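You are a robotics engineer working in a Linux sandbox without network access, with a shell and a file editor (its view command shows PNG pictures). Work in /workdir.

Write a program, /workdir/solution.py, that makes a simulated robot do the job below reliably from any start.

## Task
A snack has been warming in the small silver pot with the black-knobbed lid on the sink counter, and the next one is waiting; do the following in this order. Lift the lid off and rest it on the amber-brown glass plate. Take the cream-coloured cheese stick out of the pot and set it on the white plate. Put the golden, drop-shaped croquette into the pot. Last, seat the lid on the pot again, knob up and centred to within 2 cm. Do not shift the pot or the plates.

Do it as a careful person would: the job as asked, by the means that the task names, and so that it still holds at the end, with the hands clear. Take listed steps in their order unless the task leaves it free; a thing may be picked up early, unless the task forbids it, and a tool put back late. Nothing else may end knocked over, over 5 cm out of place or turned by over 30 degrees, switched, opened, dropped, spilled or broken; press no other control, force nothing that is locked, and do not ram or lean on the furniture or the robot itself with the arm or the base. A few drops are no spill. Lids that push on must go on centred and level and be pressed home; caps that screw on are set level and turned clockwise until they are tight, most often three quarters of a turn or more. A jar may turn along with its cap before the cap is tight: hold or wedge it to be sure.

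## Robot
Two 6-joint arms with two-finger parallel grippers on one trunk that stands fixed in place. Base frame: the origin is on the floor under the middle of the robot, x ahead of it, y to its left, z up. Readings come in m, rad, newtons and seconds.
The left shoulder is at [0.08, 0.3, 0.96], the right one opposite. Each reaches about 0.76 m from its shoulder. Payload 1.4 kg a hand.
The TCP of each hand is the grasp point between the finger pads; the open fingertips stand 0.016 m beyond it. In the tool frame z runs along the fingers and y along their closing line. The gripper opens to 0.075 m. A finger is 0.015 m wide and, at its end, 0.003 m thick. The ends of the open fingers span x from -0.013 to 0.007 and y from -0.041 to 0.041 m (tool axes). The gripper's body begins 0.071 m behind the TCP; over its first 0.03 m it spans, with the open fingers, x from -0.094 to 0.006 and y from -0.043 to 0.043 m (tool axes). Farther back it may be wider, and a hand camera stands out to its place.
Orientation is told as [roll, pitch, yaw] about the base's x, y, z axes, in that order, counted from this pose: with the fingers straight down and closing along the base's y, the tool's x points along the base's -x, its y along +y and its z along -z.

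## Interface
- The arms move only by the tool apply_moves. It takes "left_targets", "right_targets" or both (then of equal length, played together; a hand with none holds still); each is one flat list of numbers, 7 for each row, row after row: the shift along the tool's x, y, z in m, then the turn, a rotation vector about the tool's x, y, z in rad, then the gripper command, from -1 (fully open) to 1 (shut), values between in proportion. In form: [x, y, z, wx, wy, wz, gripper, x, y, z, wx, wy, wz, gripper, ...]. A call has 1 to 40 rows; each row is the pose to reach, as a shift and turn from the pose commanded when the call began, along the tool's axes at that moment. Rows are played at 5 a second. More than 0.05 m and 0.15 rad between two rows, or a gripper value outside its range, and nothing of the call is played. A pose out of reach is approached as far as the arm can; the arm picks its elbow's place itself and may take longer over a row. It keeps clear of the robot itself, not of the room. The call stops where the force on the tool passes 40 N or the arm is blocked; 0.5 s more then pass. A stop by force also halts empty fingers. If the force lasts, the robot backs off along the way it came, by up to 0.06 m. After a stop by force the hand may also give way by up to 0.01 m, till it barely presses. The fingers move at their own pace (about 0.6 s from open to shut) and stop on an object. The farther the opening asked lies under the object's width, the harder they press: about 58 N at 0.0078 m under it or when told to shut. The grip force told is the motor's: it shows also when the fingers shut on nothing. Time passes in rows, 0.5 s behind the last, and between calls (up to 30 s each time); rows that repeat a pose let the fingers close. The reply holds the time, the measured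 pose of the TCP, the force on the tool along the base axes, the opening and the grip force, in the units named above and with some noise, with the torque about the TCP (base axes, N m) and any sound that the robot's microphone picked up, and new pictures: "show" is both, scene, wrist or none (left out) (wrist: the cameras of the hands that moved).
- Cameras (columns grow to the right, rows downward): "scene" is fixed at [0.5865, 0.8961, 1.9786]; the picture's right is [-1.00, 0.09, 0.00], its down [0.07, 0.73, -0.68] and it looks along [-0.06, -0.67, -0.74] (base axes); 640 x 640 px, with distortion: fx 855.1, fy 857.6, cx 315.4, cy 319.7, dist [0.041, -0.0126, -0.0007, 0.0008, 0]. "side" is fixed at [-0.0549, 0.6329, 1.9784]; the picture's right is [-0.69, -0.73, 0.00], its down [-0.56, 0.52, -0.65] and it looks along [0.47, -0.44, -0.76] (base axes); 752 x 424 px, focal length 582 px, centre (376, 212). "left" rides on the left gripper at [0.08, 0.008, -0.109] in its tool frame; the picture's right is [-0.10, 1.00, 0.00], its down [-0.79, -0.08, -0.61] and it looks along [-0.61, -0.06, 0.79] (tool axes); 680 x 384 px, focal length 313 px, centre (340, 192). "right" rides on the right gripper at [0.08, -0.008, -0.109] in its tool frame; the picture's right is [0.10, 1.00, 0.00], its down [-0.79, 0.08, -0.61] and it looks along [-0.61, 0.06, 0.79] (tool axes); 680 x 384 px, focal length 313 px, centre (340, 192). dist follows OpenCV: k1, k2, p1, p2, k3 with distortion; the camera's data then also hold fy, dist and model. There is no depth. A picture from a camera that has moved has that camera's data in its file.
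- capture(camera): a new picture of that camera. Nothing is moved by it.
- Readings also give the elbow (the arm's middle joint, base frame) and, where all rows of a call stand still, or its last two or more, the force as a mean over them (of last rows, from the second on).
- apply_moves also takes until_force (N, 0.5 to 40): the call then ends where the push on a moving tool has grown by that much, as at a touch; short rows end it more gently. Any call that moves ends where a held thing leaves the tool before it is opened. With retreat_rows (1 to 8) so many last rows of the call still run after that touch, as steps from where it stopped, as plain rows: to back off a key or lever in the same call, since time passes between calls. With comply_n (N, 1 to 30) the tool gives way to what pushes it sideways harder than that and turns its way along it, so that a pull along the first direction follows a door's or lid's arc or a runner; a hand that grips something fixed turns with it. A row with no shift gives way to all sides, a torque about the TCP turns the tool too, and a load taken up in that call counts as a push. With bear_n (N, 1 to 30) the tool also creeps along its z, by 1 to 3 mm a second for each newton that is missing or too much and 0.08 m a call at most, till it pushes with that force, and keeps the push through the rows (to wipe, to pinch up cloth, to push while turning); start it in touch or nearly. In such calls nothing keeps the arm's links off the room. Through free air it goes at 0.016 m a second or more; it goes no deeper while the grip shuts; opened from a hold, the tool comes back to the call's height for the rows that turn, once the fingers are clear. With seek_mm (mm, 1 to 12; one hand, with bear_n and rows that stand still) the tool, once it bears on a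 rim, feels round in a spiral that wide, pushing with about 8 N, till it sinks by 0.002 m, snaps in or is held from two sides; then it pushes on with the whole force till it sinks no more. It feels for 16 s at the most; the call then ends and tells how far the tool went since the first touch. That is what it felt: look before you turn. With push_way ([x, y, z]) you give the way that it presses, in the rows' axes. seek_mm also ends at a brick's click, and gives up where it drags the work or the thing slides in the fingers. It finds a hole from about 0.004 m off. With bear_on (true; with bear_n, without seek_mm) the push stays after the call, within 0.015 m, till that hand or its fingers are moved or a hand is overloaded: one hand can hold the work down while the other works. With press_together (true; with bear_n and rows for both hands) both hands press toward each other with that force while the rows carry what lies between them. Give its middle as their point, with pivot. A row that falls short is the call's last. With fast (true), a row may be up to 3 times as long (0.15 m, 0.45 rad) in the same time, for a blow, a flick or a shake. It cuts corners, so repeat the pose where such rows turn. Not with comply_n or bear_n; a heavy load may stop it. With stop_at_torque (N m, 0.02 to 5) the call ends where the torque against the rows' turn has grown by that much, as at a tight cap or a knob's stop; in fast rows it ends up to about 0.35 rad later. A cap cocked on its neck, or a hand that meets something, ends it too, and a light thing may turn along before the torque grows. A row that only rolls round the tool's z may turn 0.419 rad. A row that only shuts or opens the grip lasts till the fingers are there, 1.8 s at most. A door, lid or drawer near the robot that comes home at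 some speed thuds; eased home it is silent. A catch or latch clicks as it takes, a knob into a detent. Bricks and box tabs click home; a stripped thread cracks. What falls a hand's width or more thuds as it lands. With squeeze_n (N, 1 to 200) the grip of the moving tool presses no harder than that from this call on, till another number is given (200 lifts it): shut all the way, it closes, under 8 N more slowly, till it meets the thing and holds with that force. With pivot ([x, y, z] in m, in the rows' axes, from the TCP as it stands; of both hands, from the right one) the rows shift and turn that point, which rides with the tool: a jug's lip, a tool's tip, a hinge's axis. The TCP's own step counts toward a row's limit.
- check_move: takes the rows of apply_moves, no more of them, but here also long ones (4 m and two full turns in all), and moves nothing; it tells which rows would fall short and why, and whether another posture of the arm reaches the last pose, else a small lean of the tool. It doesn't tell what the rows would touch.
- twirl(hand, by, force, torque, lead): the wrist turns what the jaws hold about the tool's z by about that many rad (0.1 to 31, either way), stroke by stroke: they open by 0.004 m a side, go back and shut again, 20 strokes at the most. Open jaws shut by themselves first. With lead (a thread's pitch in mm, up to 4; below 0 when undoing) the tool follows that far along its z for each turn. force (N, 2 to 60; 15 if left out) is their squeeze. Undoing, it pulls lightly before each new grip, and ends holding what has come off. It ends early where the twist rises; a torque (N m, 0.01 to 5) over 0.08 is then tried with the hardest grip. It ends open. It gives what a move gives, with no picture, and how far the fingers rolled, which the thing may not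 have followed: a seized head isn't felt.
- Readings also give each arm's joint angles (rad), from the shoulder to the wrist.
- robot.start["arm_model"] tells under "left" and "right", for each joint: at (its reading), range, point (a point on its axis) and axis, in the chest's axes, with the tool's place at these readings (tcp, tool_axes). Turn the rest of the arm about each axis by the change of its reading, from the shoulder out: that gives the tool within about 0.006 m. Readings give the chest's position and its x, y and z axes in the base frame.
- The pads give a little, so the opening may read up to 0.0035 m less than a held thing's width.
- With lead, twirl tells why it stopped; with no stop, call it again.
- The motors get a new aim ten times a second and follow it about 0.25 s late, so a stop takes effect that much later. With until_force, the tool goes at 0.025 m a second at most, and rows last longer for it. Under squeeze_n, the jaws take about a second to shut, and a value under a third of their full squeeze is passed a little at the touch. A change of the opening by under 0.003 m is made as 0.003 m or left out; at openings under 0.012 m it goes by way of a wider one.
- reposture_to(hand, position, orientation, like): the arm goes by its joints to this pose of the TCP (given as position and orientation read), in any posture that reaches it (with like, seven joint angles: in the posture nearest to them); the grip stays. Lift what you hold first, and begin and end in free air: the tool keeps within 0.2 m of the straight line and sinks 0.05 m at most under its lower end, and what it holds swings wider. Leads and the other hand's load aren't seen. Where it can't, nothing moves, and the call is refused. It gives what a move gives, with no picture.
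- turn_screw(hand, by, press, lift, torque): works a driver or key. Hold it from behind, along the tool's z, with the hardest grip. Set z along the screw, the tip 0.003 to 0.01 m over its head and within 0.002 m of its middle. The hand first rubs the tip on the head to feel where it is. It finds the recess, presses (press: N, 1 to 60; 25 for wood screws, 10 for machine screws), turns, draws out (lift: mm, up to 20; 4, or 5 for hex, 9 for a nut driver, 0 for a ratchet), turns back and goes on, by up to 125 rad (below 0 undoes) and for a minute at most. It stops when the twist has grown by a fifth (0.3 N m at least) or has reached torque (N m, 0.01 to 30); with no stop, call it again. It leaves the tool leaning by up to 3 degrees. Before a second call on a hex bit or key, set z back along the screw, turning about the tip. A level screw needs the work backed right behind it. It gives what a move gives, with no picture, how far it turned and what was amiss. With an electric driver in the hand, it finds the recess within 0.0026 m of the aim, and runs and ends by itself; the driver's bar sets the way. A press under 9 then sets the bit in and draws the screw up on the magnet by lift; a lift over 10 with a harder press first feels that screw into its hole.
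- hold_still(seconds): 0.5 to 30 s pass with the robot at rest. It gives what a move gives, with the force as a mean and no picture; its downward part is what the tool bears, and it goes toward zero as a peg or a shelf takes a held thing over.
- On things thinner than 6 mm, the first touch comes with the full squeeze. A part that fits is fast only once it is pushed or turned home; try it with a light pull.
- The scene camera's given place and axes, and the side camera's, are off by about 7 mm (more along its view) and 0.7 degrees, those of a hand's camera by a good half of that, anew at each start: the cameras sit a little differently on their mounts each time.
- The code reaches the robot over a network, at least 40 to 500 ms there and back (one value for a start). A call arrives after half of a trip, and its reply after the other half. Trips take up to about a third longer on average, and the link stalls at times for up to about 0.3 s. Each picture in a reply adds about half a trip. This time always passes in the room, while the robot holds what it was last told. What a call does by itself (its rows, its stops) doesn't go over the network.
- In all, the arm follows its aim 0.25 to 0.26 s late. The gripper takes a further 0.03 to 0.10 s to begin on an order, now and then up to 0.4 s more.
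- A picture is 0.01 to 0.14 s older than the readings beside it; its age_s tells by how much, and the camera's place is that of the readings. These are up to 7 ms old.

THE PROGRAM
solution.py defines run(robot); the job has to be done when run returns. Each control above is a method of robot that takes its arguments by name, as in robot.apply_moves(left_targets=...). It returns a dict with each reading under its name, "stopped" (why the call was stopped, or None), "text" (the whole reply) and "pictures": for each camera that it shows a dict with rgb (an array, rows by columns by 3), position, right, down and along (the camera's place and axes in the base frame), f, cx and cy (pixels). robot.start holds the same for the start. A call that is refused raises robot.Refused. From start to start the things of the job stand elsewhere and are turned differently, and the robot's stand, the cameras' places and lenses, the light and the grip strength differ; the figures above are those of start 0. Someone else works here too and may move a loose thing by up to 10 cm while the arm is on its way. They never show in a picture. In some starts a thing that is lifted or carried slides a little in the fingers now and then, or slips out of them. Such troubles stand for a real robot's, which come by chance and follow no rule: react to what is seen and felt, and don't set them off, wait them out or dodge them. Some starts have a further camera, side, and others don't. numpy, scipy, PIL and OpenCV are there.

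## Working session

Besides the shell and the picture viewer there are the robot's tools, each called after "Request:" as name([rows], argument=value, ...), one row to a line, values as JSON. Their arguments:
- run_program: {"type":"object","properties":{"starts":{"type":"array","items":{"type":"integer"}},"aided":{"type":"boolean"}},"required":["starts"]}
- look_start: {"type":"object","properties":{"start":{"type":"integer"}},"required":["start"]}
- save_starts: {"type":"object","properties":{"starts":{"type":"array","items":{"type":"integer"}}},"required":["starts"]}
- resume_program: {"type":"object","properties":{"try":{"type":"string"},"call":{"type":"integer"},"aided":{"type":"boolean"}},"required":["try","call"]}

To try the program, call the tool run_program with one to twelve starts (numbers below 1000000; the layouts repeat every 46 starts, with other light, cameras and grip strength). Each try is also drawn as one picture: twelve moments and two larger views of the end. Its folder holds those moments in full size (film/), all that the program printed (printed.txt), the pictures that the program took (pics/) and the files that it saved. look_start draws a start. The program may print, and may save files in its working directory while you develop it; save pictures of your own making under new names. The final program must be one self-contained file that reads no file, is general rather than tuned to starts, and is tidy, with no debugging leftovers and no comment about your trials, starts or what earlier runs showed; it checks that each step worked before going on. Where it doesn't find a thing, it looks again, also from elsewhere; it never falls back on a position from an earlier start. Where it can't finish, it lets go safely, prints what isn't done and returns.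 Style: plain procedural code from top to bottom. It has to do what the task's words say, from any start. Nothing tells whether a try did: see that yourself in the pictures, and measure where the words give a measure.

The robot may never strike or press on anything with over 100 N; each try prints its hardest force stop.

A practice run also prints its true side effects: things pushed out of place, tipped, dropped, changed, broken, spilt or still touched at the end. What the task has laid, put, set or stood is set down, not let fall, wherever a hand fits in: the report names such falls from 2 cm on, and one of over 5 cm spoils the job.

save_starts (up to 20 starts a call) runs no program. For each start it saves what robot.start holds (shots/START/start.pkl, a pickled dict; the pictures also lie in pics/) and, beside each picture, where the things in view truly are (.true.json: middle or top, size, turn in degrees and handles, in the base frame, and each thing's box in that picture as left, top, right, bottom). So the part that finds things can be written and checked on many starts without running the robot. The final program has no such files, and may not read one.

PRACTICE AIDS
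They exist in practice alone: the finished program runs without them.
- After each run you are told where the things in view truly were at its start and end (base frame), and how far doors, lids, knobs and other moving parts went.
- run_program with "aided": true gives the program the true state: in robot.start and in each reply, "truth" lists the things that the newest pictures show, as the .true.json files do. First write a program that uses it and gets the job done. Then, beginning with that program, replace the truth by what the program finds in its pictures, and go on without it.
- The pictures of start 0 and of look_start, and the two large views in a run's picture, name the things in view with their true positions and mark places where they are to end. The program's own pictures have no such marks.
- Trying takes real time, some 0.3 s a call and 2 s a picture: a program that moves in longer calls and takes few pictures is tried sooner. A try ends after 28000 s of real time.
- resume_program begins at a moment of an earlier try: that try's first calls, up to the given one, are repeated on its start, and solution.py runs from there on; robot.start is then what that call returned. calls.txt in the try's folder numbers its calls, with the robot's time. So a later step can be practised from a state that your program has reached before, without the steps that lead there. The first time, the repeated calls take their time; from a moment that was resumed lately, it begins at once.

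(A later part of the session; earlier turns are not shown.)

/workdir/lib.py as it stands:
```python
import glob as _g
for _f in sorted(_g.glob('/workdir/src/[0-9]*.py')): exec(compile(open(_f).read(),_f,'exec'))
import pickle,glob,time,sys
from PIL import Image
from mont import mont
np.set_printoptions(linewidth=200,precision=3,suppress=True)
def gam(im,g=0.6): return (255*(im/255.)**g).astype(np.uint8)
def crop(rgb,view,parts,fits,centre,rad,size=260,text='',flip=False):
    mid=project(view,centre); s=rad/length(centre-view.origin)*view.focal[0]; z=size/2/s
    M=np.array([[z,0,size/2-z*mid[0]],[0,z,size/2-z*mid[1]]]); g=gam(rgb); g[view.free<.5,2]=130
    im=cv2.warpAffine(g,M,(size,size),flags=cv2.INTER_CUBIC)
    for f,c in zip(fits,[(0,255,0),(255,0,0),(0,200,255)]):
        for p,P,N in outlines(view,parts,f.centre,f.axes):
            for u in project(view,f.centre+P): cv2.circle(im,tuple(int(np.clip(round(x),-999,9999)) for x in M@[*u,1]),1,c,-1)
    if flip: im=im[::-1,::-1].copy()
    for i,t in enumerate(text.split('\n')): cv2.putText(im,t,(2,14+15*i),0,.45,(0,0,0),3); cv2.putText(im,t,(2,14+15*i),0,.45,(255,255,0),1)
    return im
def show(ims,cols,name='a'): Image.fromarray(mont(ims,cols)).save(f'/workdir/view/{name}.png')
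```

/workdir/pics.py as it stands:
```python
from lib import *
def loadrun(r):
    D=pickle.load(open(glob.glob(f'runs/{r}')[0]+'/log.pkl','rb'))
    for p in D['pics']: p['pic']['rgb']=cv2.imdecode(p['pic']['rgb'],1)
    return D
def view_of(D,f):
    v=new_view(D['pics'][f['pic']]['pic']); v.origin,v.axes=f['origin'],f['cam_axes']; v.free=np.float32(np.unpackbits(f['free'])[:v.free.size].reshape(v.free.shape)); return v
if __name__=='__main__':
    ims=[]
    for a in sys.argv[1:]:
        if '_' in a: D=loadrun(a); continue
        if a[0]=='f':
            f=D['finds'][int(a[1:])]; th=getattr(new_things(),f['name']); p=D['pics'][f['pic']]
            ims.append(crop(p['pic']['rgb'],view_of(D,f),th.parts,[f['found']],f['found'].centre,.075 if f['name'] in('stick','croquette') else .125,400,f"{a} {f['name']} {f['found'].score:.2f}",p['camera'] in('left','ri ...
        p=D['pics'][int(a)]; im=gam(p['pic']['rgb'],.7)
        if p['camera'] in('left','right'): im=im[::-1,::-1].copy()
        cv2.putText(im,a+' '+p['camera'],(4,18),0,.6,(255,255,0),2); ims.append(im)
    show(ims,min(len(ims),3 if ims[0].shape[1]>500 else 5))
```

```bash
cd /workdir; cat > lg.sh <<'E'
#!/bin/bash
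# compact log view: lg.sh RUN [from] [to]
grep -v -e '/settle' -e '^#[0-9]* pic' -e fingers runs/$1/log.txt | sed -e 's/ lead \[[^]]*\]//' -e 's/\[ */[/g' -e 's/  */ /g' | sed -n "${2:-1},${3:-999}p" | cut -c1-190
E
chmod +x lg.sh; ./lg.sh 009_start4 20
```

```text
#7 t=21 r move_thing/inspect/travel 8 at [0.4161 -0.257 1.0401] pitch 29 miss [-2.6 -0.2 0.1] F [-4.8, -1.2, -4.0] gap 0.075 0.0
 find9 pic2 right amber 0.77 [0.5448 -0.2743 0.942 ] axis [-0.04 0.06 1. ] r0.05 err [3.3 -1.9 -0.5] 0.1s
 twist right [-0. 0. 0.]
 find11 pic3 scene amber 0.72 [0.5206 -0.255 0.941 ] axis [0. -0. 1.] r0.05 err [-21.4 18. -1.5] 0.1s
 find12 pic4 side amber 0.70 [0.5473 -0.272 0.9278] axis [0. 0.01 1. ] r0.05 err [5.3 1. -14.7] 0.1s
 find13 pic5 left amber 0.61 [0.6749 -0.4722 0.8498] axis [0. 0.01 1. ] r0.05 err [132.8 -199.3 -92.7] 0.1s
#12 t=27 r move_thing/inspect/travel 10 at [0.4476 -0.0613 1.1141] pitch 38 miss [-0.7 -2.8 0.4] F [-6.8, -4.5, -8.4] gap 0.075 0.0
 find15 pic6 right lid 0.63 [0.5618 -0.0091 1.0047] axis [-0.04 -0.08 1. ] r0.05 err [7.1 1.5 0.2] 0.2s
 twist right [0. 0. -0.]
 plan lid -> amber plate right cost 1.6 pitch 48 grip 0.036 handles 4 0.1s
#14 t=30 r move_thing/pick/travel 5 at [0.5219 -0.0335 1.0846] pitch 49 miss [-1.8 -0.3 7.5] F [-0.6, 0.3, 2.2] gap 0.047 0.2
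 find16 pic7 right lid 0.57 [0.5617 -0.0107 1.0035] axis [-0.03 -0.08 1. ] r0.02 err [7.1 -0.1 -1. ] 0.2s
#16 t=33 r move_thing/pick/shift_straight 8 at [0.552 -0.0168 1.0487] pitch 48 miss [-4.1 -0.8 3. ] F [-5.0, -2.1, -1.9] gap 0.047 0.2
 find17 pic8 right lid 0.49 [0.5593 -0.0073 1.0038] axis [-0.03 -0.08 1. ] r0.02 err [4.8 3.3 -0.7] 0.2s
 find18 pic8 right lid 0.47 [0.5587 -0.007 1.0038] axis [-0.04 -0.07 1. ] r0.14 err [4. 3.7 -0.8] 1.9s
#28 t=55 r move_thing/pick/set_opening 10 at [0.5537 -0.0125 1.0444] pitch 48 miss [-0.1 0.1 1.4] F [-4.4, -3.2, 0.9] gap 0.0324 38.3
#29 t=60 r move_thing/place/travel 20 at [0.5374 -0.274 0.997 ] pitch 43 miss [-2.6 0.6 -7.4] F [5.4, 0.3, 1.3] gap 0.0324 37.9
 TRUE lid [0.537, -0.273, 0.976] tilt 4 yaw -110.0 [[0.538, -0.274, 0.993]]
 find20 pic9 scene amber 0.10 [0.4359 -0.3177 0.8676] axis [-0. -0. 1.] r0.13 err [-106.1 -44.7 -74.9] 0.2s
 find21 pic10 side amber 0.15 [0.5094 -0.5163 0.7394] axis [-0. 0. 1.] r0.13 err [-32.6 -243.3 -203.1] 0.1s
 find22 pic11 left amber 0.02 [0.6463 -0.3323 0.9151] axis [0. -0. 1.] r0.13 err [104.3 -59.3 -27.4] 0.2s
 find23 pic12 right lid 0.50 [0.5399 -0.2738 0.9557] axis [0.02 0. 1. ] r0.01 err [3.3 -0.8 -2.8] 0.2s
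#34 t=64 r move_thing/place/travel 2 at [0.5373 -0.274 0.9968] pitch 43 miss [-4. 0.4 -7.2] F [-0.2, 0.9, -1.4] gap 0.0324 38.0
#35 t=66 r place/lower/shift_straight 4 at [0.5383 -0.2743 0.9868] pitch 43 miss [-3. 0.1 -1.2] F [2.0, 0.5, 0.9] gap 0.0324 38.1
#38 t=71 r place/let_go/set_opening 5 at [0.5419 -0.2739 0.98 ] pitch 44 miss [0.6 0.5 0. ] F [1.7, 1.0, 0.8] gap 0.0424 0.0
#39 t=73 r place/let_go/shift_straight 9 at [0.5084 -0.2751 1.0185] pitch 43 miss [2. 0.8 -7.3] F [0.9, 1.2, -1.7] gap 0.0424 0.0
#40 t=75 r move_thing/inspect/travel 5 at [0.4427 -0.2727 1.0652] pitch 29 miss [0.6 -1.2 -0.1] F [-4.8, -0.5, -4.0] gap 0.075 0.0
 TRUE lid [0.54, -0.272, 0.955] tilt 1 yaw -110.0 [[0.54, -0.272, 0.972]]
 find25 pic13 right lid 0.66 [0.5449 -0.277 0.9343] axis [0.01 0.07 1. ] r0.05 err [5.1 -3.9 -3.2] 0.3s
 plan cheese stick -> white plate left cost 1.3 pitch 44 grip 0.018 handles 4 0.6s
#42 t=80 r take_turn/park/travel 9 at [0.2614 -0.3001 1.1021] pitch 32 miss [1.4 -0.1 2.1] F [2.1, 1.6, 2.0] gap 0.075 0.1
#43 t=83 l move_thing/inspect/travel 12 at [0.5295 0.2794 1.0467] pitch 30 miss [-0.8 1.4 2.7] F [-9.0, 0.6, -5.7] gap 0.075 0.1
 TRUE lid [0.9, 0.322, 1.152] tilt 0 yaw -86.0 
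 find27 pic14 left white 0.95 [0.6445 0.2545 0.9394] axis [0. 0.01 1. ] r0.05 err [-8.5 -5.5 -5.1] 0.2s
 twist left [0. -1.3 -0. ]
 find29 pic15 scene white 0.97 [0.6144 0.2575 0.9728] axis [0. -0.02 1. ] r0.05 err [-38.6 -2.3 28.3] 0.2s
 find30 pic16 side white 0.19 [0.6542 0.2723 0.9441] axis [-0. 0. 1.] r0.05 err [1.2 12.3 -0.4] 0.1s
 find31 pic17 right white 0.79 [0.6579 0.2608 0.9026] axis [-0.02 0.03 1. ] r0.05 err [5.1 0.5 -41.9] 0.1s
#48 t=90 l move_thing/inspect/travel 11 at [0.4661 0.043 1.0594] pitch 33 miss [0.5 0.8 5. ] F [-7.2, 4.7, -5.9] gap 0.075 0.0
 TRUE lid [0.54, -0.272, 0.955] tilt 1 yaw -110.0 [[0.54, -0.272, 0.972]]
 find33 pic18 left pot 0.73 [0.5477 -0.0083 0.9243] axis [-0. 0.01 1. ] r0.05 err [-5.5 1.2 3.8] 0.1s
 twist left [0.1 -0.9 -0.1]
#50 t=92 l move_thing/inspect/travel 2 at [0.4664 0.0439 1.0696] pitch 32 miss [0.7 1.7 2.8] F [-5.3, 4.7, -4.2] gap 0.075 0.0
 find35 pic19 left stick 0.84 [0.5502 0.0103 0.9604] axis [0. 0. 1.] yaw 1 r0.05 err [-1.8 -0.7 -0.6] 1.4s
 plan cheese stick -> white plate left cost 3.9 pitch 44 grip 0.024 handles 4 0.3s
#52 t=97 l move_thing/pick/travel 8 at [0.5115 0.0159 1.0284] pitch 44 miss [0.6 1. 3.3] F [-7.0, 7.0, -4.8] gap 0.05 0.2
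 find36 pic20 left stick 0.82 [0.5508 0.0136 0.959 ] axis [0.01 -0.01 1. ] yaw 0 r0.02 err [-1.2 2.6 -2. ] 0.2s
#54 t=100 l move_thing/pick/shift_straight 8 at [0.5431 0.0159 0.9912] pitch 44 miss [-3.2 1.9 1.6] F [-5.5, 4.1, -1.6] gap 0.05 0.1
 find37 pic21 left stick 0.13 [0.5461 0.0146 0.9594] axis [0.01 -0.01 1. ] yaw 0 r0.02 err [-5.9 3.6 -1.6] 0.2s
 find38 pic21 left stick 0.40 [0.4792 0.0697 0.9614] axis [0. -0.01 1. ] yaw 21 r0.14 err [-72.8 58.7 0.4] 34.9s
 find39 pic21 left stick 0.65 [0.6347 0.0032 0.9749] axis [0.5 0.87 0. ] yaw -45 r0.05 err [82.7 -7.8 13.9] 16.5s
SAY Setback: the cheese stick has moved.
#57 t=134 l do_step/recover/set_opening 3 at [0.5475 0.0131 0.9862] pitch 44 miss [1.2 -0.9 -0.4] F [2.3, -1.6, 1.5] gap 0.06 0.0
#58 t=136 l do_step/recover/shift_straight 8 at [0.52 0.0181 1.0143] pitch 43 miss [1.9 0.9 -10.3] F [0.2, 0.8, -1.1] gap 0.06 0.1
 plan cheese stick -> white plate left cost 11.3 pitch 72 grip 0.018 handles 4 0.8s
#59 t=140 l move_thing/inspect/travel 11 at [0.5314 0.2561 1.0589] pitch 29 miss [-0.7 -0.3 2.9] F [-8.1, 0.9, -5.5] gap 0.075 0.2
 TRUE lid [0.9, 0.322, 1.152] tilt 0 yaw -86.0 
 find41 pic22 left white 0.94 [0.6477 0.2567 0.9436] axis [-0.01 0.01 1. ] r0.05 err [-5.2 -3.4 -0.9] 0.1s
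 twist left [0.1 -1. -0. ]
 find42 pic23 scene white 0.97 [0.6149 0.258 0.972 ] axis [-0. -0.02 1. ] r0.05 err [-38.1 -1.8 27.5] 0.2s
 find43 pic24 side white 0.64 [0.6415 0.2658 0.9655] axis [-0. -0. 1.] r0.05 err [-11.4 5.8 21. ] 0.1s
 find44 pic25 right white 0.79 [0.6598 0.2622 0.902 ] axis [-0.02 0.03 1. ] r0.05 err [6.9 1.9 -42.5] 0.1s
#64 t=147 l move_thing/inspect/travel 10 at [0.4456 0.0496 1.0738] pitch 29 miss [1.2 1.1 1.2] F [3.9, -2.4, 4.1] gap 0.075 0.1
 TRUE lid [0.54, -0.272, 0.955] tilt 1 yaw -110.0 [[0.54, -0.272, 0.972]]
 find46 pic26 left pot 0.66 [0.5485 -0.0089 0.9189] axis [0.01 -0.01 1. ] r0.05 err [-4. -0.1 -1.6] 0.1s
 twist left [0. -1. -0.]
#66 t=149 l move_thing/inspect/travel 4 at [0.4975 0.065 1.0885] pitch 38 miss [0.7 -1.6 0.4] F [-3.2, 1.1, -2.1] gap 0.075 0.0
 find48 pic27 left stick 0.45 [0.5526 0.0142 0.9608] axis [-0. 0.01 1. ] yaw 1 r0.05 err [0.6 3.2 -0.2] 1.1s
 find49 pic27 left stick 0.45 [0.5526 0.0142 0.9608] axis [-0. 0.01 1. ] yaw 1 r0.14 err [0.6 3.2 -0.2] 6.0s
 find50 pic27 left stick 0.84 [0.5523 0.0144 0.9609] axis [-0. 0.01 1. ] yaw 1 r0.05 err [0.3 3.4 -0.1] 4.6s
#68 t=164 l move_thing/inspect/travel 4 at [0.4387 0.0752 1.0904] pitch 28 miss [4. 0.6 -6.6] F [-3.7, 2.9, -4.6] gap 0.075 0.0
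 find52 pic28 left stick 0.83 [0.548 0.0095 0.9618] axis [-0. 0.01 1. ] yaw 1 r0.05 err [-4. -1.5 0.8] 1.0s
 plan cheese stick -> white plate left cost 4.5 pitch 40 grip 0.024 handles 4 0.3s
#70 t=168 l move_thing/pick/travel 6 at [0.5116 0.0209 1.0316] pitch 40 miss [-0.5 3.1 3.8] F [3.3, -2.4, 3.5] gap 0.052 0.1
 find53 pic29 left stick 0.87 [0.5524 0.0136 0.9599] axis [0.01 -0. 1. ] yaw 1 r0.02 err [0.4 2.6 -1.1] 0.2s
#72 t=171 l move_thing/pick/shift_straight 8 at [0.5444 0.015 0.995 ] pitch 40 miss [-3.6 0.4 4.2] F [-4.0, 2.1, -0.6] gap 0.052 0.1
 find54 pic30 left stick 0.70 [0.5801 0.0049 0.9554] axis [0. -0.01 1. ] yaw 3 r0.02 err [28.1 -6.1 -5.6] 0.2s
SAY Setback: the cheese stick has moved.
#81 t=184 l do_step/recover/set_opening 3 at [0.5485 0.0144 0.9879] pitch 40 miss [0.5 -0.2 0.1] F [-3.1, 1.8, -2.0] gap 0.062 0.0
#82 t=187 l do_step/recover/shift_straight 8 at [0.5248 0.0201 1.0192] pitch 39 miss [2.1 -0.1 -9.2] F [8.0, -5.3, 2.7] gap 0.062 0.1
 plan cheese stick -> white plate left cost 5.3 pitch 44 grip 0.024 handles 4 0.5s
#83 t=191 l move_thing/inspect/travel 10 at [0.5319 0.2578 1.0572] pitch 29 miss [-0.1 -0.6 1.1] F [0.2, 0.1, 0.6] gap 0.075 0.1
 TRUE lid [0.9, 0.322, 1.152] tilt 0 yaw -86.0 
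 find56 pic31 left white 0.94 [0.6481 0.2567 0.9448] axis [-0.01 0.01 1. ] r0.05 err [-4.8 -3.4 0.3] 0.1s
 twist left [0. -1.1 -0. ]
 find57 pic32 scene white 0.97 [0.6149 0.2581 0.972 ] axis [-0. -0.02 1. ] r0.05 err [-38.1 -1.7 27.5] 0.2s
 find58 pic33 side white 0.65 [0.6413 0.2658 0.966 ] axis [-0. -0. 1.] r0.05 err [-11.7 5.8 21.5] 0.1s
 find59 pic34 right white 0.79 [0.6601 0.2625 0.9018] axis [-0.02 0.03 1. ] r0.05 err [7.3 2.3 -42.7] 0.1s
#88 t=197 l move_thing/inspect/travel 10 at [0.4458 0.049 1.0738] pitch 29 miss [-1.2 1.9 1.3] F [-10.1, 6.5, -8.5] gap 0.075 0.1
 TRUE lid [0.54, -0.272, 0.955] tilt 1 yaw -110.0 [[0.54, -0.272, 0.972]]
 find61 pic35 left pot 0.70 [0.549 -0.0087 0.919 ] axis [0.01 -0.01 1. ] r0.05 err [-3.5 0. -1.5] 0.1s
 twist left [0. -1.1 -0. ]
#90 t=199 l move_thing/inspect/travel 2 at [0.4671 0.0598 1.0755] pitch 32 miss [-3.2 0.6 2.9] F [-8.0, 3.6, -5.4] gap 0.075 0.0
 find63 pic36 left stick 0.83 [0.5514 0.0125 0.9613] axis [-0. 0. 1.] yaw 1 r0.05 err [-0.6 1.5 0.3] 1.2s
 plan cheese stick -> white plate left cost 5.3 pitch 44 grip 0.024 handles 4 0.3s
#92 t=204 l move_thing/pick/travel 9 at [0.5114 0.014 1.0267] pitch 44 miss [-0.4 1.1 1.6] F [-8.1, 7.1, -5.2] gap 0.048 0.1
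 find64 pic37 left stick 0.73 [0.5537 0.0139 0.9596] axis [0. -0. 1.] yaw 2 r0.02 err [1.7 2.9 -1.4] 0.2s
#94 t=208 l move_thing/pick/shift_straight 8 at [0.5444 0.0152 0.9941] pitch 44 miss [-4.5 1.4 3.8] F [0.2, 0.7, 0.3] gap 0.048 0.0
 find65 pic38 left stick 0.16 [0.5575 0.0167 0.9589] axis [0. -0. 1.] yaw 3 r0.02 err [5.5 5.7 -2.1] 0.2s
 find66 pic38 left stick 0.18 [0.4765 0.0639 0.956 ] axis [0. -0. 1.] yaw 1 r0.14 err [-75.5 52.9 -5. ] 37.4s
 find67 pic38 left stick 0.54 [0.6123 0.0105 0.977 ] axis [0.5 0.87 0. ] yaw -38 r0.05 err [60.3 -0.5 16. ] 17.3s
SAY Setback: the cheese stick has moved.
#97 t=242 l do_step/recover/set_opening 3 at [0.5487 0.0138 0.9887] pitch 44 miss [-0.2 -0.1 1.4] F [-5.2, 4.0, -2.7] gap 0.058 0.0
#98 t=244 l do_step/recover/shift_straight 8 at [0.5206 0.0141 1.0148] pitch 43 miss [0.6 0. -11.4] F [-3.8, 3.5, -4.5] gap 0.058 0.0
 plan cheese stick -> white plate left cost 12.5 pitch 76 grip 0.024 handles 4 0.9s
#99 t=248 l move_thing/inspect/travel 11 at [0.5306 0.2569 1.0569] pitch 30 miss [-1.3 -1.4 0.8] F [-3.0, 0.3, -3.1] gap 0.075 0.0
 TRUE lid [0.9, 0.322, 1.152] tilt 0 yaw -86.0 
 find69 pic39 left white 0.94 [0.6483 0.2567 0.9448] axis [-0.01 0.01 1. ] r0.05 err [-4.6 -3.4 0.3] 0.1s
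 twist left [0. -1.1 -0. ]
 find70 pic40 scene white 0.96 [0.6152 0.2586 0.9714] axis [-0. -0.02 1. ] r0.05 err [-37.8 -1.2 26.9] 0.2s
 find71 pic41 side white 0.64 [0.6413 0.2658 0.966 ] axis [-0. -0. 1.] r0.05 err [-11.7 5.8 21.5] 0.1s
 find72 pic42 right white 0.79 [0.6587 0.2615 0.9024] axis [-0.02 0.03 1. ] r0.05 err [5.9 1.2 -42.1] 0.1s
#104 t=254 l move_thing/inspect/travel 10 at [0.4463 0.0471 1.073 ] pitch 29 miss [-1. -0.1 0.4] F [-6.2, 4.9, -4.4] gap 0.075 0.0
 TRUE lid [0.54, -0.272, 0.955] tilt 1 yaw -110.0 [[0.54, -0.272, 0.972]]
 find74 pic43 left pot 0.69 [0.5489 -0.0091 0.9197] axis [0.01 -0.01 1. ] r0.05 err [-3.6 -0.4 -0.8] 0.1s
 twist left [0. -1.1 -0. ]
#106 t=257 l move_thing/inspect/travel 4 at [0.5034 0.0583 1.0769] pitch 38 miss [-2.7 -0. 5.6] F [-6.7, 2.4, -4.0] gap 0.075 0.0
 find76 pic44 left stick 0.44 [0.554 0.0138 0.9601] axis [-0. 0. 1.] yaw 1 r0.05 err [2. 2.8 -0.9] 1.3s
 find77 pic44 left stick 0.44 [0.554 0.0138 0.9601] axis [-0. 0. 1.] yaw 1 r0.14 err [2. 2.8 -0.9] 7.8s
 find78 pic44 left stick 0.87 [0.5541 0.0138 0.9601] axis [-0.01 0. 1. ] yaw 1 r0.05 err [2.1 2.8 -0.9] 5.3s
#108 t=274 l move_thing/inspect/travel 5 at [0.4244 0.0843 1.105 ] pitch 29 miss [1.8 2.5 -4. ] F [3.6, -1.7, 2.4] gap 0.075 0.0
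 find80 pic45 left stick 0.83 [0.5468 0.0096 0.9629] axis [-0. 0. 1.] yaw 1 r0.05 err [-5.2 -1.4 1.9] 0.9s
 plan cheese stick -> white plate left cost 4.4 pitch 40 grip 0.024 handles 4 0.3s
#110 t=279 l move_thing/pick/travel 8 at [0.5088 0.0143 1.0286] pitch 40 miss [-1.4 0.2 0.8] F [-5.8, 4.8, -3.0] gap 0.05 0.1
 find81 pic46 left stick 0.80 [0.5507 0.0142 0.961 ] axis [0.01 -0. 1. ] yaw 0 r0.02 err [-1.3 3.2 -0. ] 0.2s
#112 t=283 l move_thing/pick/shift_straight 8 at [0.5438 0.0154 0.9941] pitch 40 miss [-2.5 0.7 2.1] F [-11.8, 8.6, -4.9] gap 0.05 0.0
 find82 pic47 left stick 0.74 [0.5567 0.0163 0.9594] axis [0.02 -0.01 1. ] yaw 2 r0.02 err [4.7 5.3 -1.6] 0.2s
#126 t=306 l move_thing/pick/set_opening 10 at [0.5523 0.0161 0.9868] pitch 40 miss [-0.1 -0.4 -0.6] F [0.3, -0.2, 0.1] gap 0.0268 4.4
#127 t=312 l move_thing/place/travel 24 at [0.6201 0.2577 1.0215] pitch 40 miss [-3.5 -0.8 -3.3] F [-13.3, 0.5, -7.1] gap 0.0269 4.8
 TRUE lid [0.9, 0.322, 1.152] tilt 0 yaw -86.0 
 TRUE stick [0.62, 0.254, 0.998] tilt 1 yaw -92.0 
 find83 pic48 scene white 0.96 [0.6331 0.2333 0.9713] axis [-0. -0.02 1. ] r0.13 err [-19.9 -26.5 26.8] 0.2s
 find84 pic49 side white 0.50 [0.6753 0.2536 0.8983] axis [-0.01 0. 1. ] r0.13 err [22.4 -6.4 -46.2] 0.2s
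 find85 pic50 right white 0.74 [0.7379 0.3529 0.9029] axis [-0.02 0.03 1. ] r0.13 err [85.1 92.6 -41.5] 0.2s
 find86 pic51 left stick 0.58 [0.648 0.2547 0.9859] axis [-0.03 0.01 1. ] yaw -0 r0.01 err [28. 0.7 -12.1] 0.2s
#132 t=317 l move_thing/place/travel 3 at [0.6099 0.2742 1.0202] pitch 38 miss [1.6 -0.8 -13.9] F [2.0, -0.4, -0.7] gap 0.0268 4.5
#133 t=318 l place/lower/shift_straight 4 at [0.6085 0.2742 1.0033] pitch 37 miss [0.2 -0.8 -9.8] F [8.3, -1.0, 2.7] gap 0.0268 4.8
#139 t=328 l place/let_go/set_opening 5 at [0.608 0.275 1.0041] pitch 37 miss [-0.3 -0. -1. ] F [1.4, 0.0, 1.1] gap 0.0368 0.0
#140 t=331 l place/let_go/shift_straight 8 at [0.5795 0.2771 1.0468] pitch 36 miss [2.2 -0.3 -7.5] F [-7.1, -0.8, -5.5] gap 0.0368 0.0
#141 t=333 l move_thing/inspect/travel 4 at [0.5321 0.2712 1.0683] pitch 32 miss [4.3 0.8 -4.9] F [8.6, 0.4, 4.8] gap 0.0748 0.1
 TRUE stick [0.651, 0.254, 0.943] tilt 90 yaw -107.0 
 find88 pic52 left stick 0.38 [0.684 0.2398 0.9121] axis [0.02 -0.01 1. ] yaw -14 r0.05 err [33. -14.2 -30.9] 0.5s
 find89 pic52 left stick 0.65 [0.6469 0.2496 0.944 ] axis [-0.95 0.3 0.02] yaw -34 r0.14 err [-4.1 -4.4 1. ] 66.9s
 find90 pic52 left stick 0.00 [0.5925 0.0343 0.9554] axis [0.87 0.5 -0. ] yaw 30 r0.05 err [-58.5 -219.7 12.4] 1.5s
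 plan croquette -> pot left cost 1.7 pitch 44 grip 0.001 handles 4 1.0s
#143 t=366 l move_thing/inspect/travel 11 at [0.4541 0.0435 1.0562] pitch 32 miss [-1.8 2. 1.1] F [-5.3, 3.4, -3.8] gap 0.0748 0.1
 TRUE lid [0.54, -0.272, 0.955] tilt 1 yaw -110.0 [[0.54, -0.272, 0.972]]
 find92 pic53 left pot 0.71 [0.5492 -0.0089 0.9196] axis [0.01 -0. 1. ] r0.05 err [-3.4 -0. -0.9] 0.2s
 twist left [0. -1.1 -0. ]
 find93 pic54 scene pot 0.71 [0.5298 0.0087 0.9189] axis [0. 0.03 1. ] r0.05 err [-23.2 18.7 -1.6] 0.2s
 find94 pic55 side pot 0.64 [0.5569 -0.0069 0.9086] axis [0. -0.02 1. ] r0.05 err [4. 1.5 -11.9] 0.1s
 find95 pic56 right pot 0.65 [0.5381 -0.0288 0.91 ] axis [0.01 0.06 1. ] r0.05 err [-14.6 -17.7 -10.6] 0.1s
#148 t=372 l move_thing/inspect/travel 9 at [0.3496 0.1992 1.0529] pitch 29 miss [3. -0.8 -0.9] F [2.9, -1.4, 3.1] gap 0.0748 0.0
 find97 pic57 left croquette 0.82 [0.4389 0.1714 0.9378] axis [0.01 0. 1. ] r0.05 err [-4.1 -0.6 -0.2] 0.3s
 plan croquette -> pot left cost 1.6 pitch 36 grip 0.001 handles 4 0.8s
#150 t=376 l move_thing/pick/travel 5 at [0.4059 0.1808 0.9855] pitch 36 miss [-1.1 -1.4 1.8] F [0.6, -0.7, 2.4] gap 0.0598 0.1
 find98 pic58 left croquette 0.73 [0.4422 0.1739 0.9361] axis [0.01 0.02 1. ] r0.02 err [-0.8 2.1 -1.9] 0.1s
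#152 t=379 l move_thing/pick/shift_straight 8 at [0.4385 0.1753 0.9486] pitch 37 miss [0.5 -0.1 4.2] F [0.8, -1.3, 1.1] gap 0.0598 0.1
 find99 pic59 left croquette 0.63 [0.4455 0.1742 0.9344] axis [0. 0.01 1. ] r0.02 err [2.5 2.4 -3.6] 0.1s
#162 t=396 l move_thing/pick/set_opening 10 at [0.4415 0.1752 0.9388] pitch 36 miss [0.1 -0.4 -0.8] F [2.5, -0.7, 0.6] gap 0.0414 7.0
#163 t=401 l move_thing/place/travel 19 at [0.5704 -0.021 1.0344] pitch 50 miss [-2.1 2.6 1.3] F [2.2, -2.3, 1.4] gap 0.0413 7.0
 TRUE croquette [0.57, -0.023, 1.041] tilt 14 yaw 103.0 
 find100 pic60 scene pot 0.66 [0.5481 -0.0101 0.923 ] axis [0. 0.02 1. ] r0.13 err [-4.8 -0.4 2.5] 0.2s
 find101 pic61 side pot 0.76 [0.5447 -0.0028 0.9367] axis [-0.01 -0. 1. ] r0.13 err [-8.6 6.2 16.2] 0.1s
 find102 pic62 right pot 0.62 [0.5665 0.0034 0.9093] axis [0.01 0.05 1. ] r0.13 err [14. 14.4 -11.2] 0.2s
 find103 pic63 left croquette 0.57 [0.583 -0.0297 1.0286] axis [-0.17 0.17 0.97] r0.01 err [11.3 -5. -2.6] 0.1s
#168 t=406 l move_thing/place/travel 2 at [0.5641 -0.0161 1.0247] pitch 47 miss [-0. 1.3 -7.2] F [0.6, -0.2, -0.7] gap 0.0413 6.9
#169 t=409 l place/lower/shift_straight 10 at [0.563 -0.016 0.9513] pitch 41 miss [-1.1 1.4 -8.5] F [4.9, -4.4, 1.3] gap 0.0413 6.3
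#172 t=416 l place/let_go/set_opening 5 at [0.565 -0.0171 0.9512] pitch 42 miss [0.9 0.2 -0.6] F [0.3, 0.3, 0.0] gap 0.0514 0.1
#173 t=418 l place/let_go/shift_straight 8 at [0.5395 -0.0002 0.9925] pitch 41 miss [3. -0.6 -6.4] F [3.4, -3.0, 0.2] gap 0.0514 0.1
#174 t=420 l move_thing/inspect/travel 6 at [0.4583 0.0434 1.0719] pitch 32 miss [2.6 1.3 -4.9] F [-5.1, 4.2, -5.4] gap 0.075 0.1
 TRUE croquette [0.565, -0.025, 0.952] tilt 0 yaw 102.0 
 TRUE pot [0.551, -0.009, 0.958] tilt 0 yaw 3.0 
 find105 pic64 left croquette 0.39 [0.5745 -0.0361 0.9367] axis [-0.07 0.09 0.99] r0.05 err [8.8 -10.2 -5.4] 0.2s
 find106 pic64 left croquette 0.34 [0.6217 -0.0684 0.9052] axis [-0.01 -0. 1. ] r0.14 err [56.7 -43.4 -36.8] 36.7s
 find107 pic64 left croquette 0.45 [0.5817 -0.0401 0.9308] axis [-0. -0.01 1. ] r0.05 err [16.7 -15.2 -11.2] 2.7s
 plan lid -> pot right cost 1.6 pitch 44 grip 0.036 handles 4 0.1s
#176 t=455 l take_turn/park/travel 14 at [0.2637 0.3005 1.1015] pitch 32 miss [3.7 0.5 1.5] F [1.5, -1.3, 2.8] gap 0.075 0.2
#177 t=458 r move_thing/inspect/travel 13 at [0.4571 -0.0561 1.0622] pitch 29 miss [-0.9 -2. 2.7] F [-7.6, -5.3, -5.2] gap 0.075 0.1
 find108 pic65 right pot 0.61 [0.55 -0.0132 0.928 ] axis [-0.02 0.03 1. ] r0.05 err [-1.7 -3.2 7.5] 0.1s
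 twist right [0.1 0.5 -0. ]
 find110 pic66 scene pot 0.52 [0.6354 0.1067 0.698 ] axis [-0. -0. 1.] r0.05 err [84.4 115.7 -222.5] 0.2s
 find111 pic67 side pot 0.68 [0.555 -0.0058 0.9109] axis [0.01 -0.01 1. ] r0.05 err [4.5 2.8 -9.6] 0.1s
 find112 pic68 left pot 0.62 [0.5241 -0.0096 0.9243] axis [0.02 -0.02 1. ] r0.05 err [-26.2 -1.3 3.8] 0.1s
#182 t=464 r move_thing/inspect/travel 10 at [0.4432 -0.2725 1.0587] pitch 29 miss [0.1 1.5 -2.1] F [0.0, 1.2, -1.1] gap 0.075 0.1
 find113 pic69 right lid 0.64 [0.5434 -0.2788 0.9333] axis [0.02 0.07 1. ] r0.05 err [3.7 -5.7 -4.3] 0.2s
 plan lid -> pot right cost 1.6 pitch 44 grip 0.036 handles 4 0.1s
#184 t=467 r move_thing/pick/travel 5 at [0.5035 -0.2772 1.0109] pitch 44 miss [-1. 1.1 2.1] F [0.2, 0.3, 1.0] gap 0.0469 0.0
 find114 pic70 right lid 0.58 [0.5437 -0.2768 0.9336] axis [0.02 0.07 1. ] r0.02 err [4. -3.7 -3.9] 0.2s
#186 t=470 r move_thing/pick/shift_straight 7 at [0.5342 -0.2749 0.9752] pitch 43 miss [-5.2 -0.1 -1. ] F [-3.6, 0.2, -0.7] gap 0.0469 0.0
 find115 pic71 right lid 0.56 [0.5431 -0.2734 0.9333] axis [0.01 0.06 1. ] r0.02 err [3.2 -0.3 -4.2] 0.2s
#194 t=484 r move_thing/pick/set_opening 10 at [0.5395 -0.2721 0.9728] pitch 44 miss [1. -0.7 -0.1] F [0.9, 0.7, 0.3] gap 0.0323 37.9
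#195 t=489 r move_thing/place/travel 21 at [0.5446 -0.0178 1.053 ] pitch 44 miss [-0.5 -1.4 -4.5] F [-4.5, -3.4, -4.2] gap 0.0323 37.1
 TRUE lid [0.545, -0.021, 1.033] tilt 2 yaw -86.0 [[0.546, -0.021, 1.05]]
 find117 pic72 scene pot 0.39 [0.6119 0.0742 0.7538] axis [-0. 0. 1.] r0.13 err [60.9 83.2 -166.7] 0.2s
 find118 pic73 side pot 0.72 [0.5382 -0.0032 0.9491] axis [0. -0. 1.] r0.13 err [-12.8 5.8 28.6] 0.1s
 find119 pic74 left pot 0.66 [0.5383 -0.0065 0.9274] axis [0.01 0.01 1. ] r0.13 err [-12.4 2.7 6.9] 0.2s
 find120 pic75 right lid 0.58 [0.5485 -0.0163 1.0143] axis [0.01 0.04 1. ] r0.01 err [3.7 5.4 -1.2] 0.2s
#200 t=494 r move_thing/place/travel 2 at [0.5418 -0.0175 1.043 ] pitch 43 miss [-2. 0. -12.9] F [6.3, 4.9, 2.9] gap 0.0324 37.8
#201 t=496 r place/lower/shift_straight 4 at [0.5439 -0.0162 1.0412] pitch 45 miss [0.1 1.3 1.4] F [5.4, 3.7, 5.7] gap 0.0323 38.0
#206 t=504 r place/let_go/set_opening 5 at [0.543 -0.0177 1.0384] pitch 47 miss [-0.8 -0.2 6.6] F [-1.7, -1.1, 0.3] gap 0.0424 0.1
#207 t=507 r place/let_go/shift_straight 10 at [0.515 -0.0336 1.0736] pitch 47 miss [1.9 2.5 -9.8] F [0.1, 0.8, -1.8] gap 0.0424 0.1
#208 t=509 r move_thing/inspect/travel 5 at [0.4354 -0.0715 1.1252] pitch 35 miss [0.1 0.2 -2.6] F [-4.3, -2.8, -7.1] gap 0.075 0.1
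 TRUE lid [0.545, -0.015, 1.018] tilt 4 yaw -85.0 [[0.546, -0.015, 1.035]]
 find121 pic76 right lid 0.58 [0.5536 -0.0162 0.9978] axis [0. 0.09 1. ] r0.05 err [8.6 0.5 -2.8] 0.2s
#210 t=513 r park/travel 12 at [0.2611 -0.2997 1.1019] pitch 32 miss [1.1 0.3 1.9] F [0.3, 0.8, 0.9] gap 0.075 0.1
SAY Done.
END cpu 281 t 512.8
```

View /workdir/runs/009_start4/film.png

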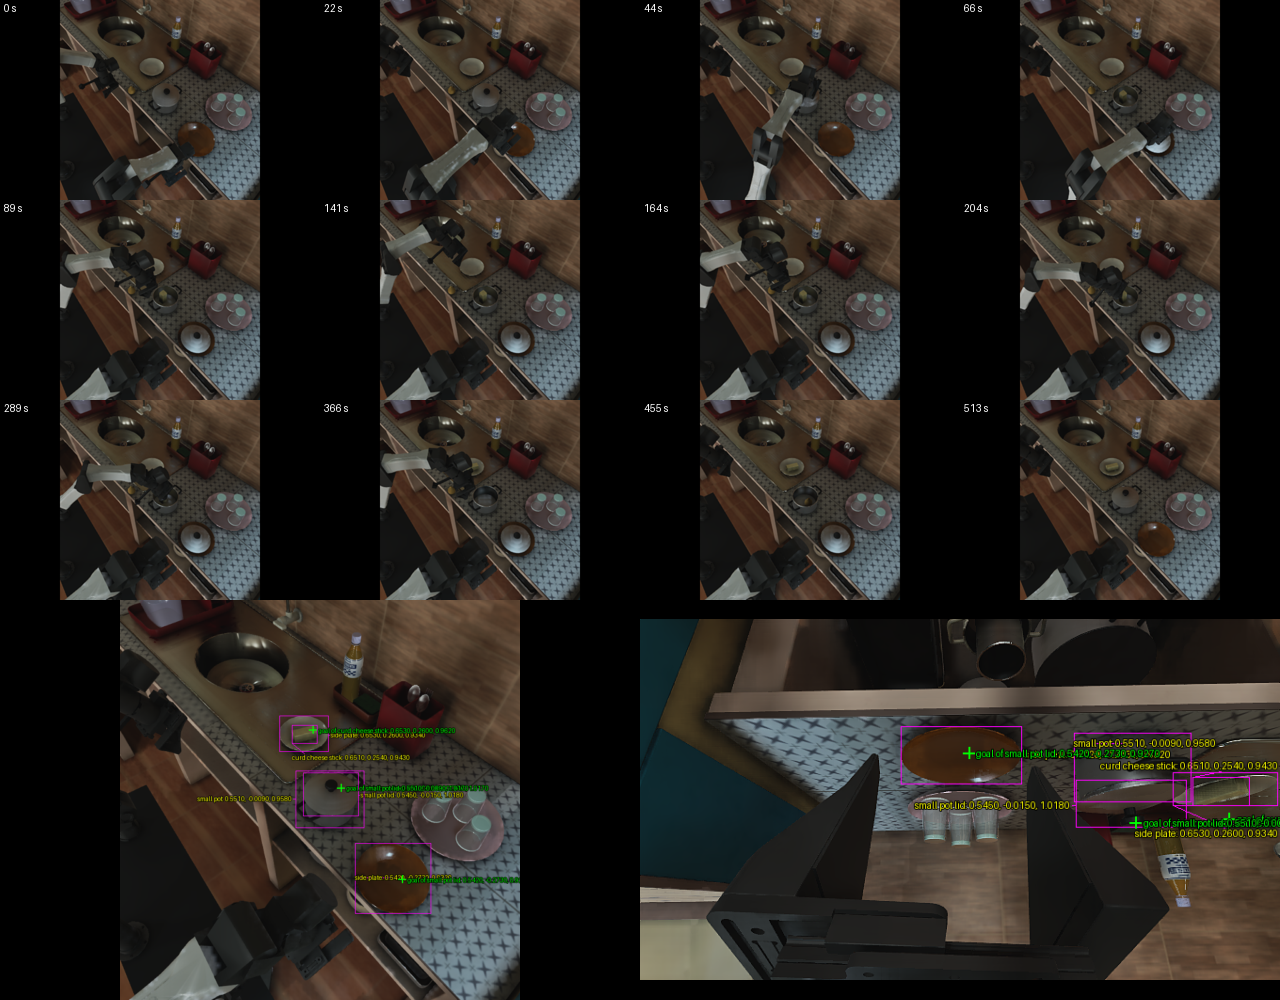

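```bash
cd /workdir && for r in 009_start4 009_start18 006_start1 006_start4 006_start13; do echo $r; ls -l --time-style=+%T runs/$r | awk '{print $6,$7}' | tr '\n' ';'; echo; ls -l --time-style=+%T runs/$r/pics/*.png | awk '{print $6}' | sed -n '1p;2p;3p;5p;10p;15p;20p;21p;22p;23p;24p;25p;26p;27p;40p;$p' | tr '\n' ' '; ls runs/$r/pics/*.png | wc -l; done; tail -1 runs/009_start18/log.txt; uptime; nproc; cat /sys/fs/cgroup/cpu.max; ps aux --sort=-%cpu | head -5 | cut -c1-200
```

```text
009_start4
 ;00:00:00 calls.txt;22:27:32 film;00:00:00 film.png;22:27:16 log.pkl;22:27:15 log.txt;22:27:10 pics;22:27:15 printed.txt;22:07:15 solution.py;
00:00:00 00:00:00 00:00:00 00:00:00 00:00:00 00:00:00 00:00:00 00:00:00 00:00:00 00:00:00 00:00:00 00:00:00 00:00:00 00:00:00 00:00:00 00:00:00 81
009_start18
 ;00:00:00 calls.txt;23:55:56 film;00:00:00 film.png;23:55:19 log.pkl;23:55:18 log.txt;23:54:26 pics;23:55:18 printed.txt;22:07:32 solution.py;
00:00:00 00:00:00 00:00:00 00:00:00 00:00:00 00:00:00 00:00:00 00:00:00 00:00:00 00:00:00 00:00:00 00:00:00 00:00:00 00:00:00 00:00:00 00:00:00 95
006_start1
 ;00:00:00 calls.txt;21:44:37 film;00:00:00 film.png;21:44:24 log.pkl;21:44:24 log.txt;21:44:14 pics;21:44:24 printed.txt;21:40:40 solution.py;
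00:00:00 00:00:00 00:00:00 00:00:00 00:00:00 00:00:00 00:00:00 00:00:00 00:00:00 00:00:00 00:00:00 00:00:00 00:00:00 00:00:00 00:00:00 30
006_start4
 ;00:00:00 calls.txt;21:45:03 film;00:00:00 film.png;21:44:52 log.pkl;21:44:52 log.txt;21:44:43 pics;21:44:52 printed.txt;21:40:42 solution.py;
00:00:00 00:00:00 00:00:00 00:00:00 00:00:00 00:00:00 00:00:00 00:00:00 00:00:00 00:00:00 00:00:00 00:00:00 00:00:00 00:00:00 00:00:00 30
006_start13
 ;00:00:00 calls.txt;21:44:46 film;00:00:00 film.png;21:44:36 log.pkl;21:44:35 log.txt;21:44:35 pics;21:40:43 printed.txt;21:40:43 solution.py;
00:00:00 00:00:00 00:00:00 00:00:00 00:00:00 00:00:00 00:00:00 00:00:00 00:00:00 00:00:00 00:00:00 00:00:00 00:00:00 00:00:00 00:00:00 38
END cpu 4037 t 1520.1
 23:57:41 up  3:01,  0 users,  load average: 0.04, 0.36, 0.57
2
USER       PID %CPU %MEM    VSZ   RSS TTY      STAT START   TIME COMMAND
root      1336  0.2  0.0      0     0 ?        I    21:15   0:25 [kdamond.0]
root         1  0.2  0.3  64960 13080 ?        S<Ll 20:56   0:23 /process_api --firecracker-init --addr 0.0.0.0:2024 --max-ws-buffer-size 32768 --block-local-connections --log-vsock-port 5002 --contro
643        759  0.0  0.0   7660  1116 ?        Sl   20:56   0:01 line_io_tools/binary_backend --uid 1000 --gid 1000 --startup-timeout 60 --env {"AWS_CA_BUNDLE": "/etc/ssl/certs/ca-certificates.crt", "cat: /sys/fs/cgroup/cpu.max: No such file or directory
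```

```bash
cd /workdir
python pics.py 009_start4 21 30 47 51 52 63 64 75 12; grep -n 'croquette' runs/009_start18/log.txt | sed -e 's/\[ */[/g' -e 's/  */ /g' | cut -c1-150 | head -30
```

```text
5: TRUE croquette [0.41, 0.077, 0.948] tilt 0 yaw -20.0 
19: find6 pic0 scene croquette 0.82 [0.4076 0.0683 0.979 ] axis [-0. -0. 1.] r0.90 err [-2.4 -8.7 41. ] 1.3s
20: find7 pic1 side croquette 0.85 [0.4009 0.0609 0.9119] axis [0.01 0. 1. ] r0.90 err [-9. -16.1 -26.1] 1.2s
150: plan croquette -> pot right cost 1.7 pitch 24 grip 0.001 handles 176 0.4s
168: find52 pic31 right croquette 0.76 [0.4026 0.0845 0.9408] axis [0.01 -0.01 1. ] r0.05 err [-7.3 7.4 2.8] 0.3s
169: plan croquette -> pot right cost 1.5 pitch 24 grip 0.001 handles 176 0.2s
172: TRUE croquette [0.438, 0.065, 0.948] tilt 0 yaw -22.0 
173: find53 pic32 right croquette 0.50 [0.4347 0.0756 0.9325] axis [0.01 -0.01 1. ] r0.02 err [-3.2 10.5 -5.5] 0.1s
174: find54 pic32 right croquette 0.45 [0.4401 0.0815 0.9262] axis [-0. 0. 1.] r0.14 err [2.1 16.6 -11.8] 2.3s
175: find55 pic32 right croquette 0.00 [0.5293 0.0121 0.9768] axis [-0.79 -0.45 -0.42] r0.05 err [83.5 -57.4 24.6] 7.1s
176:SAY Setback: the croquette has moved.
179: plan croquette -> pot left cost 3.1 pitch 28 grip 0.004 handles 176 0.3s
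195: find62 pic37 left croquette 0.82 [0.4263 0.0643 0.9394] axis [0.01 0.01 1. ] r0.05 err [-11.6 -0.5 1.4] 0.3s
196: plan croquette -> pot left cost 1.4 pitch 28 grip 0.001 handles 176 0.3s
199: find63 pic38 left croquette 0.81 [0.4291 0.06 0.9371] axis [0.01 0.02 1. ] r0.02 err [-8.8 -4.8 -0.9] 0.1s
204: find64 pic39 left croquette 0.69 [0.4313 0.0575 0.9354] axis [0. 0.02 1. ] r0.02 err [-6.7 -7.3 -2.6] 0.1s
209: TRUE croquette [0.492, -0.044, 1.038] tilt 7 yaw -29.0 
216: find68 pic43 left croquette 0.63 [0.4957 -0.0572 1.0276] axis [-0.12 0.09 0.99] r0.01 err [2.6 -12.3 -0.5] 0.1s
230: TRUE croquette [0.489, -0.039, 0.952] tilt 0 yaw -29.0 
232: find70 pic44 left croquette 0.38 [0.5766 -0.1265 0.8598] axis [0.02 -0.02 1. ] r0.05 err [87.8 -87.6 -82.2] 0.3s
233: find71 pic44 left croquette 0.40 [0.6032 -0.1474 0.8417] axis [-0.78 -0.46 -0.42] r0.14 err [106.4 -113. -114.5] 62.0s
234: find72 pic44 left croquette 0.30 [0.5121 -0.0726 0.9148] axis [0.01 0. 1. ] r0.05 err [23.2 -33.6 -27.2] 3.5s
238: find74 pic45 left croquette 0.47 [0.5962 -0.1441 0.8292] axis [0.02 -0.02 1. ] r0.05 err [107.4 -105.3 -112.9] 0.2s
239: find75 pic45 left croquette 0.47 [0.5968 -0.1446 0.8286] axis [-0. -0.01 1. ] r0.14 err [107.7 -105.6 -113.4] 28.9s
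240: find76 pic45 left croquette 0.29 [0.5192 -0.0794 0.9054] axis [0. -0. 1.] r0.05 err [30.2 -40.4 -36.6] 5.4s
241:SAY The croquette does not rest properly at the pot yet.
242: plan croquette -> pot right cost 1.6 pitch 32 grip 0.001 handles 176 0.2s
259: find84 pic50 right croquette 0.00 [0.5286 -0.1143 1.0009] axis [0.02 -0.02 1. ] r0.05 err [39.8 -75.5 58.9] 0.2s
260: find85 pic50 right croquette 0.08 [0.5198 -0.012 0.9384] axis [0.78 0.45 -0.42] r0.14 err [38.6 31.6 -17.8] 62.1s
261: find86 pic50 right croquette 0.23 [0.5454 0.0413 0.8914] axis [0. -0. 1.] r0.05 err [56.4 80.3 -50.6] 6.8s
```

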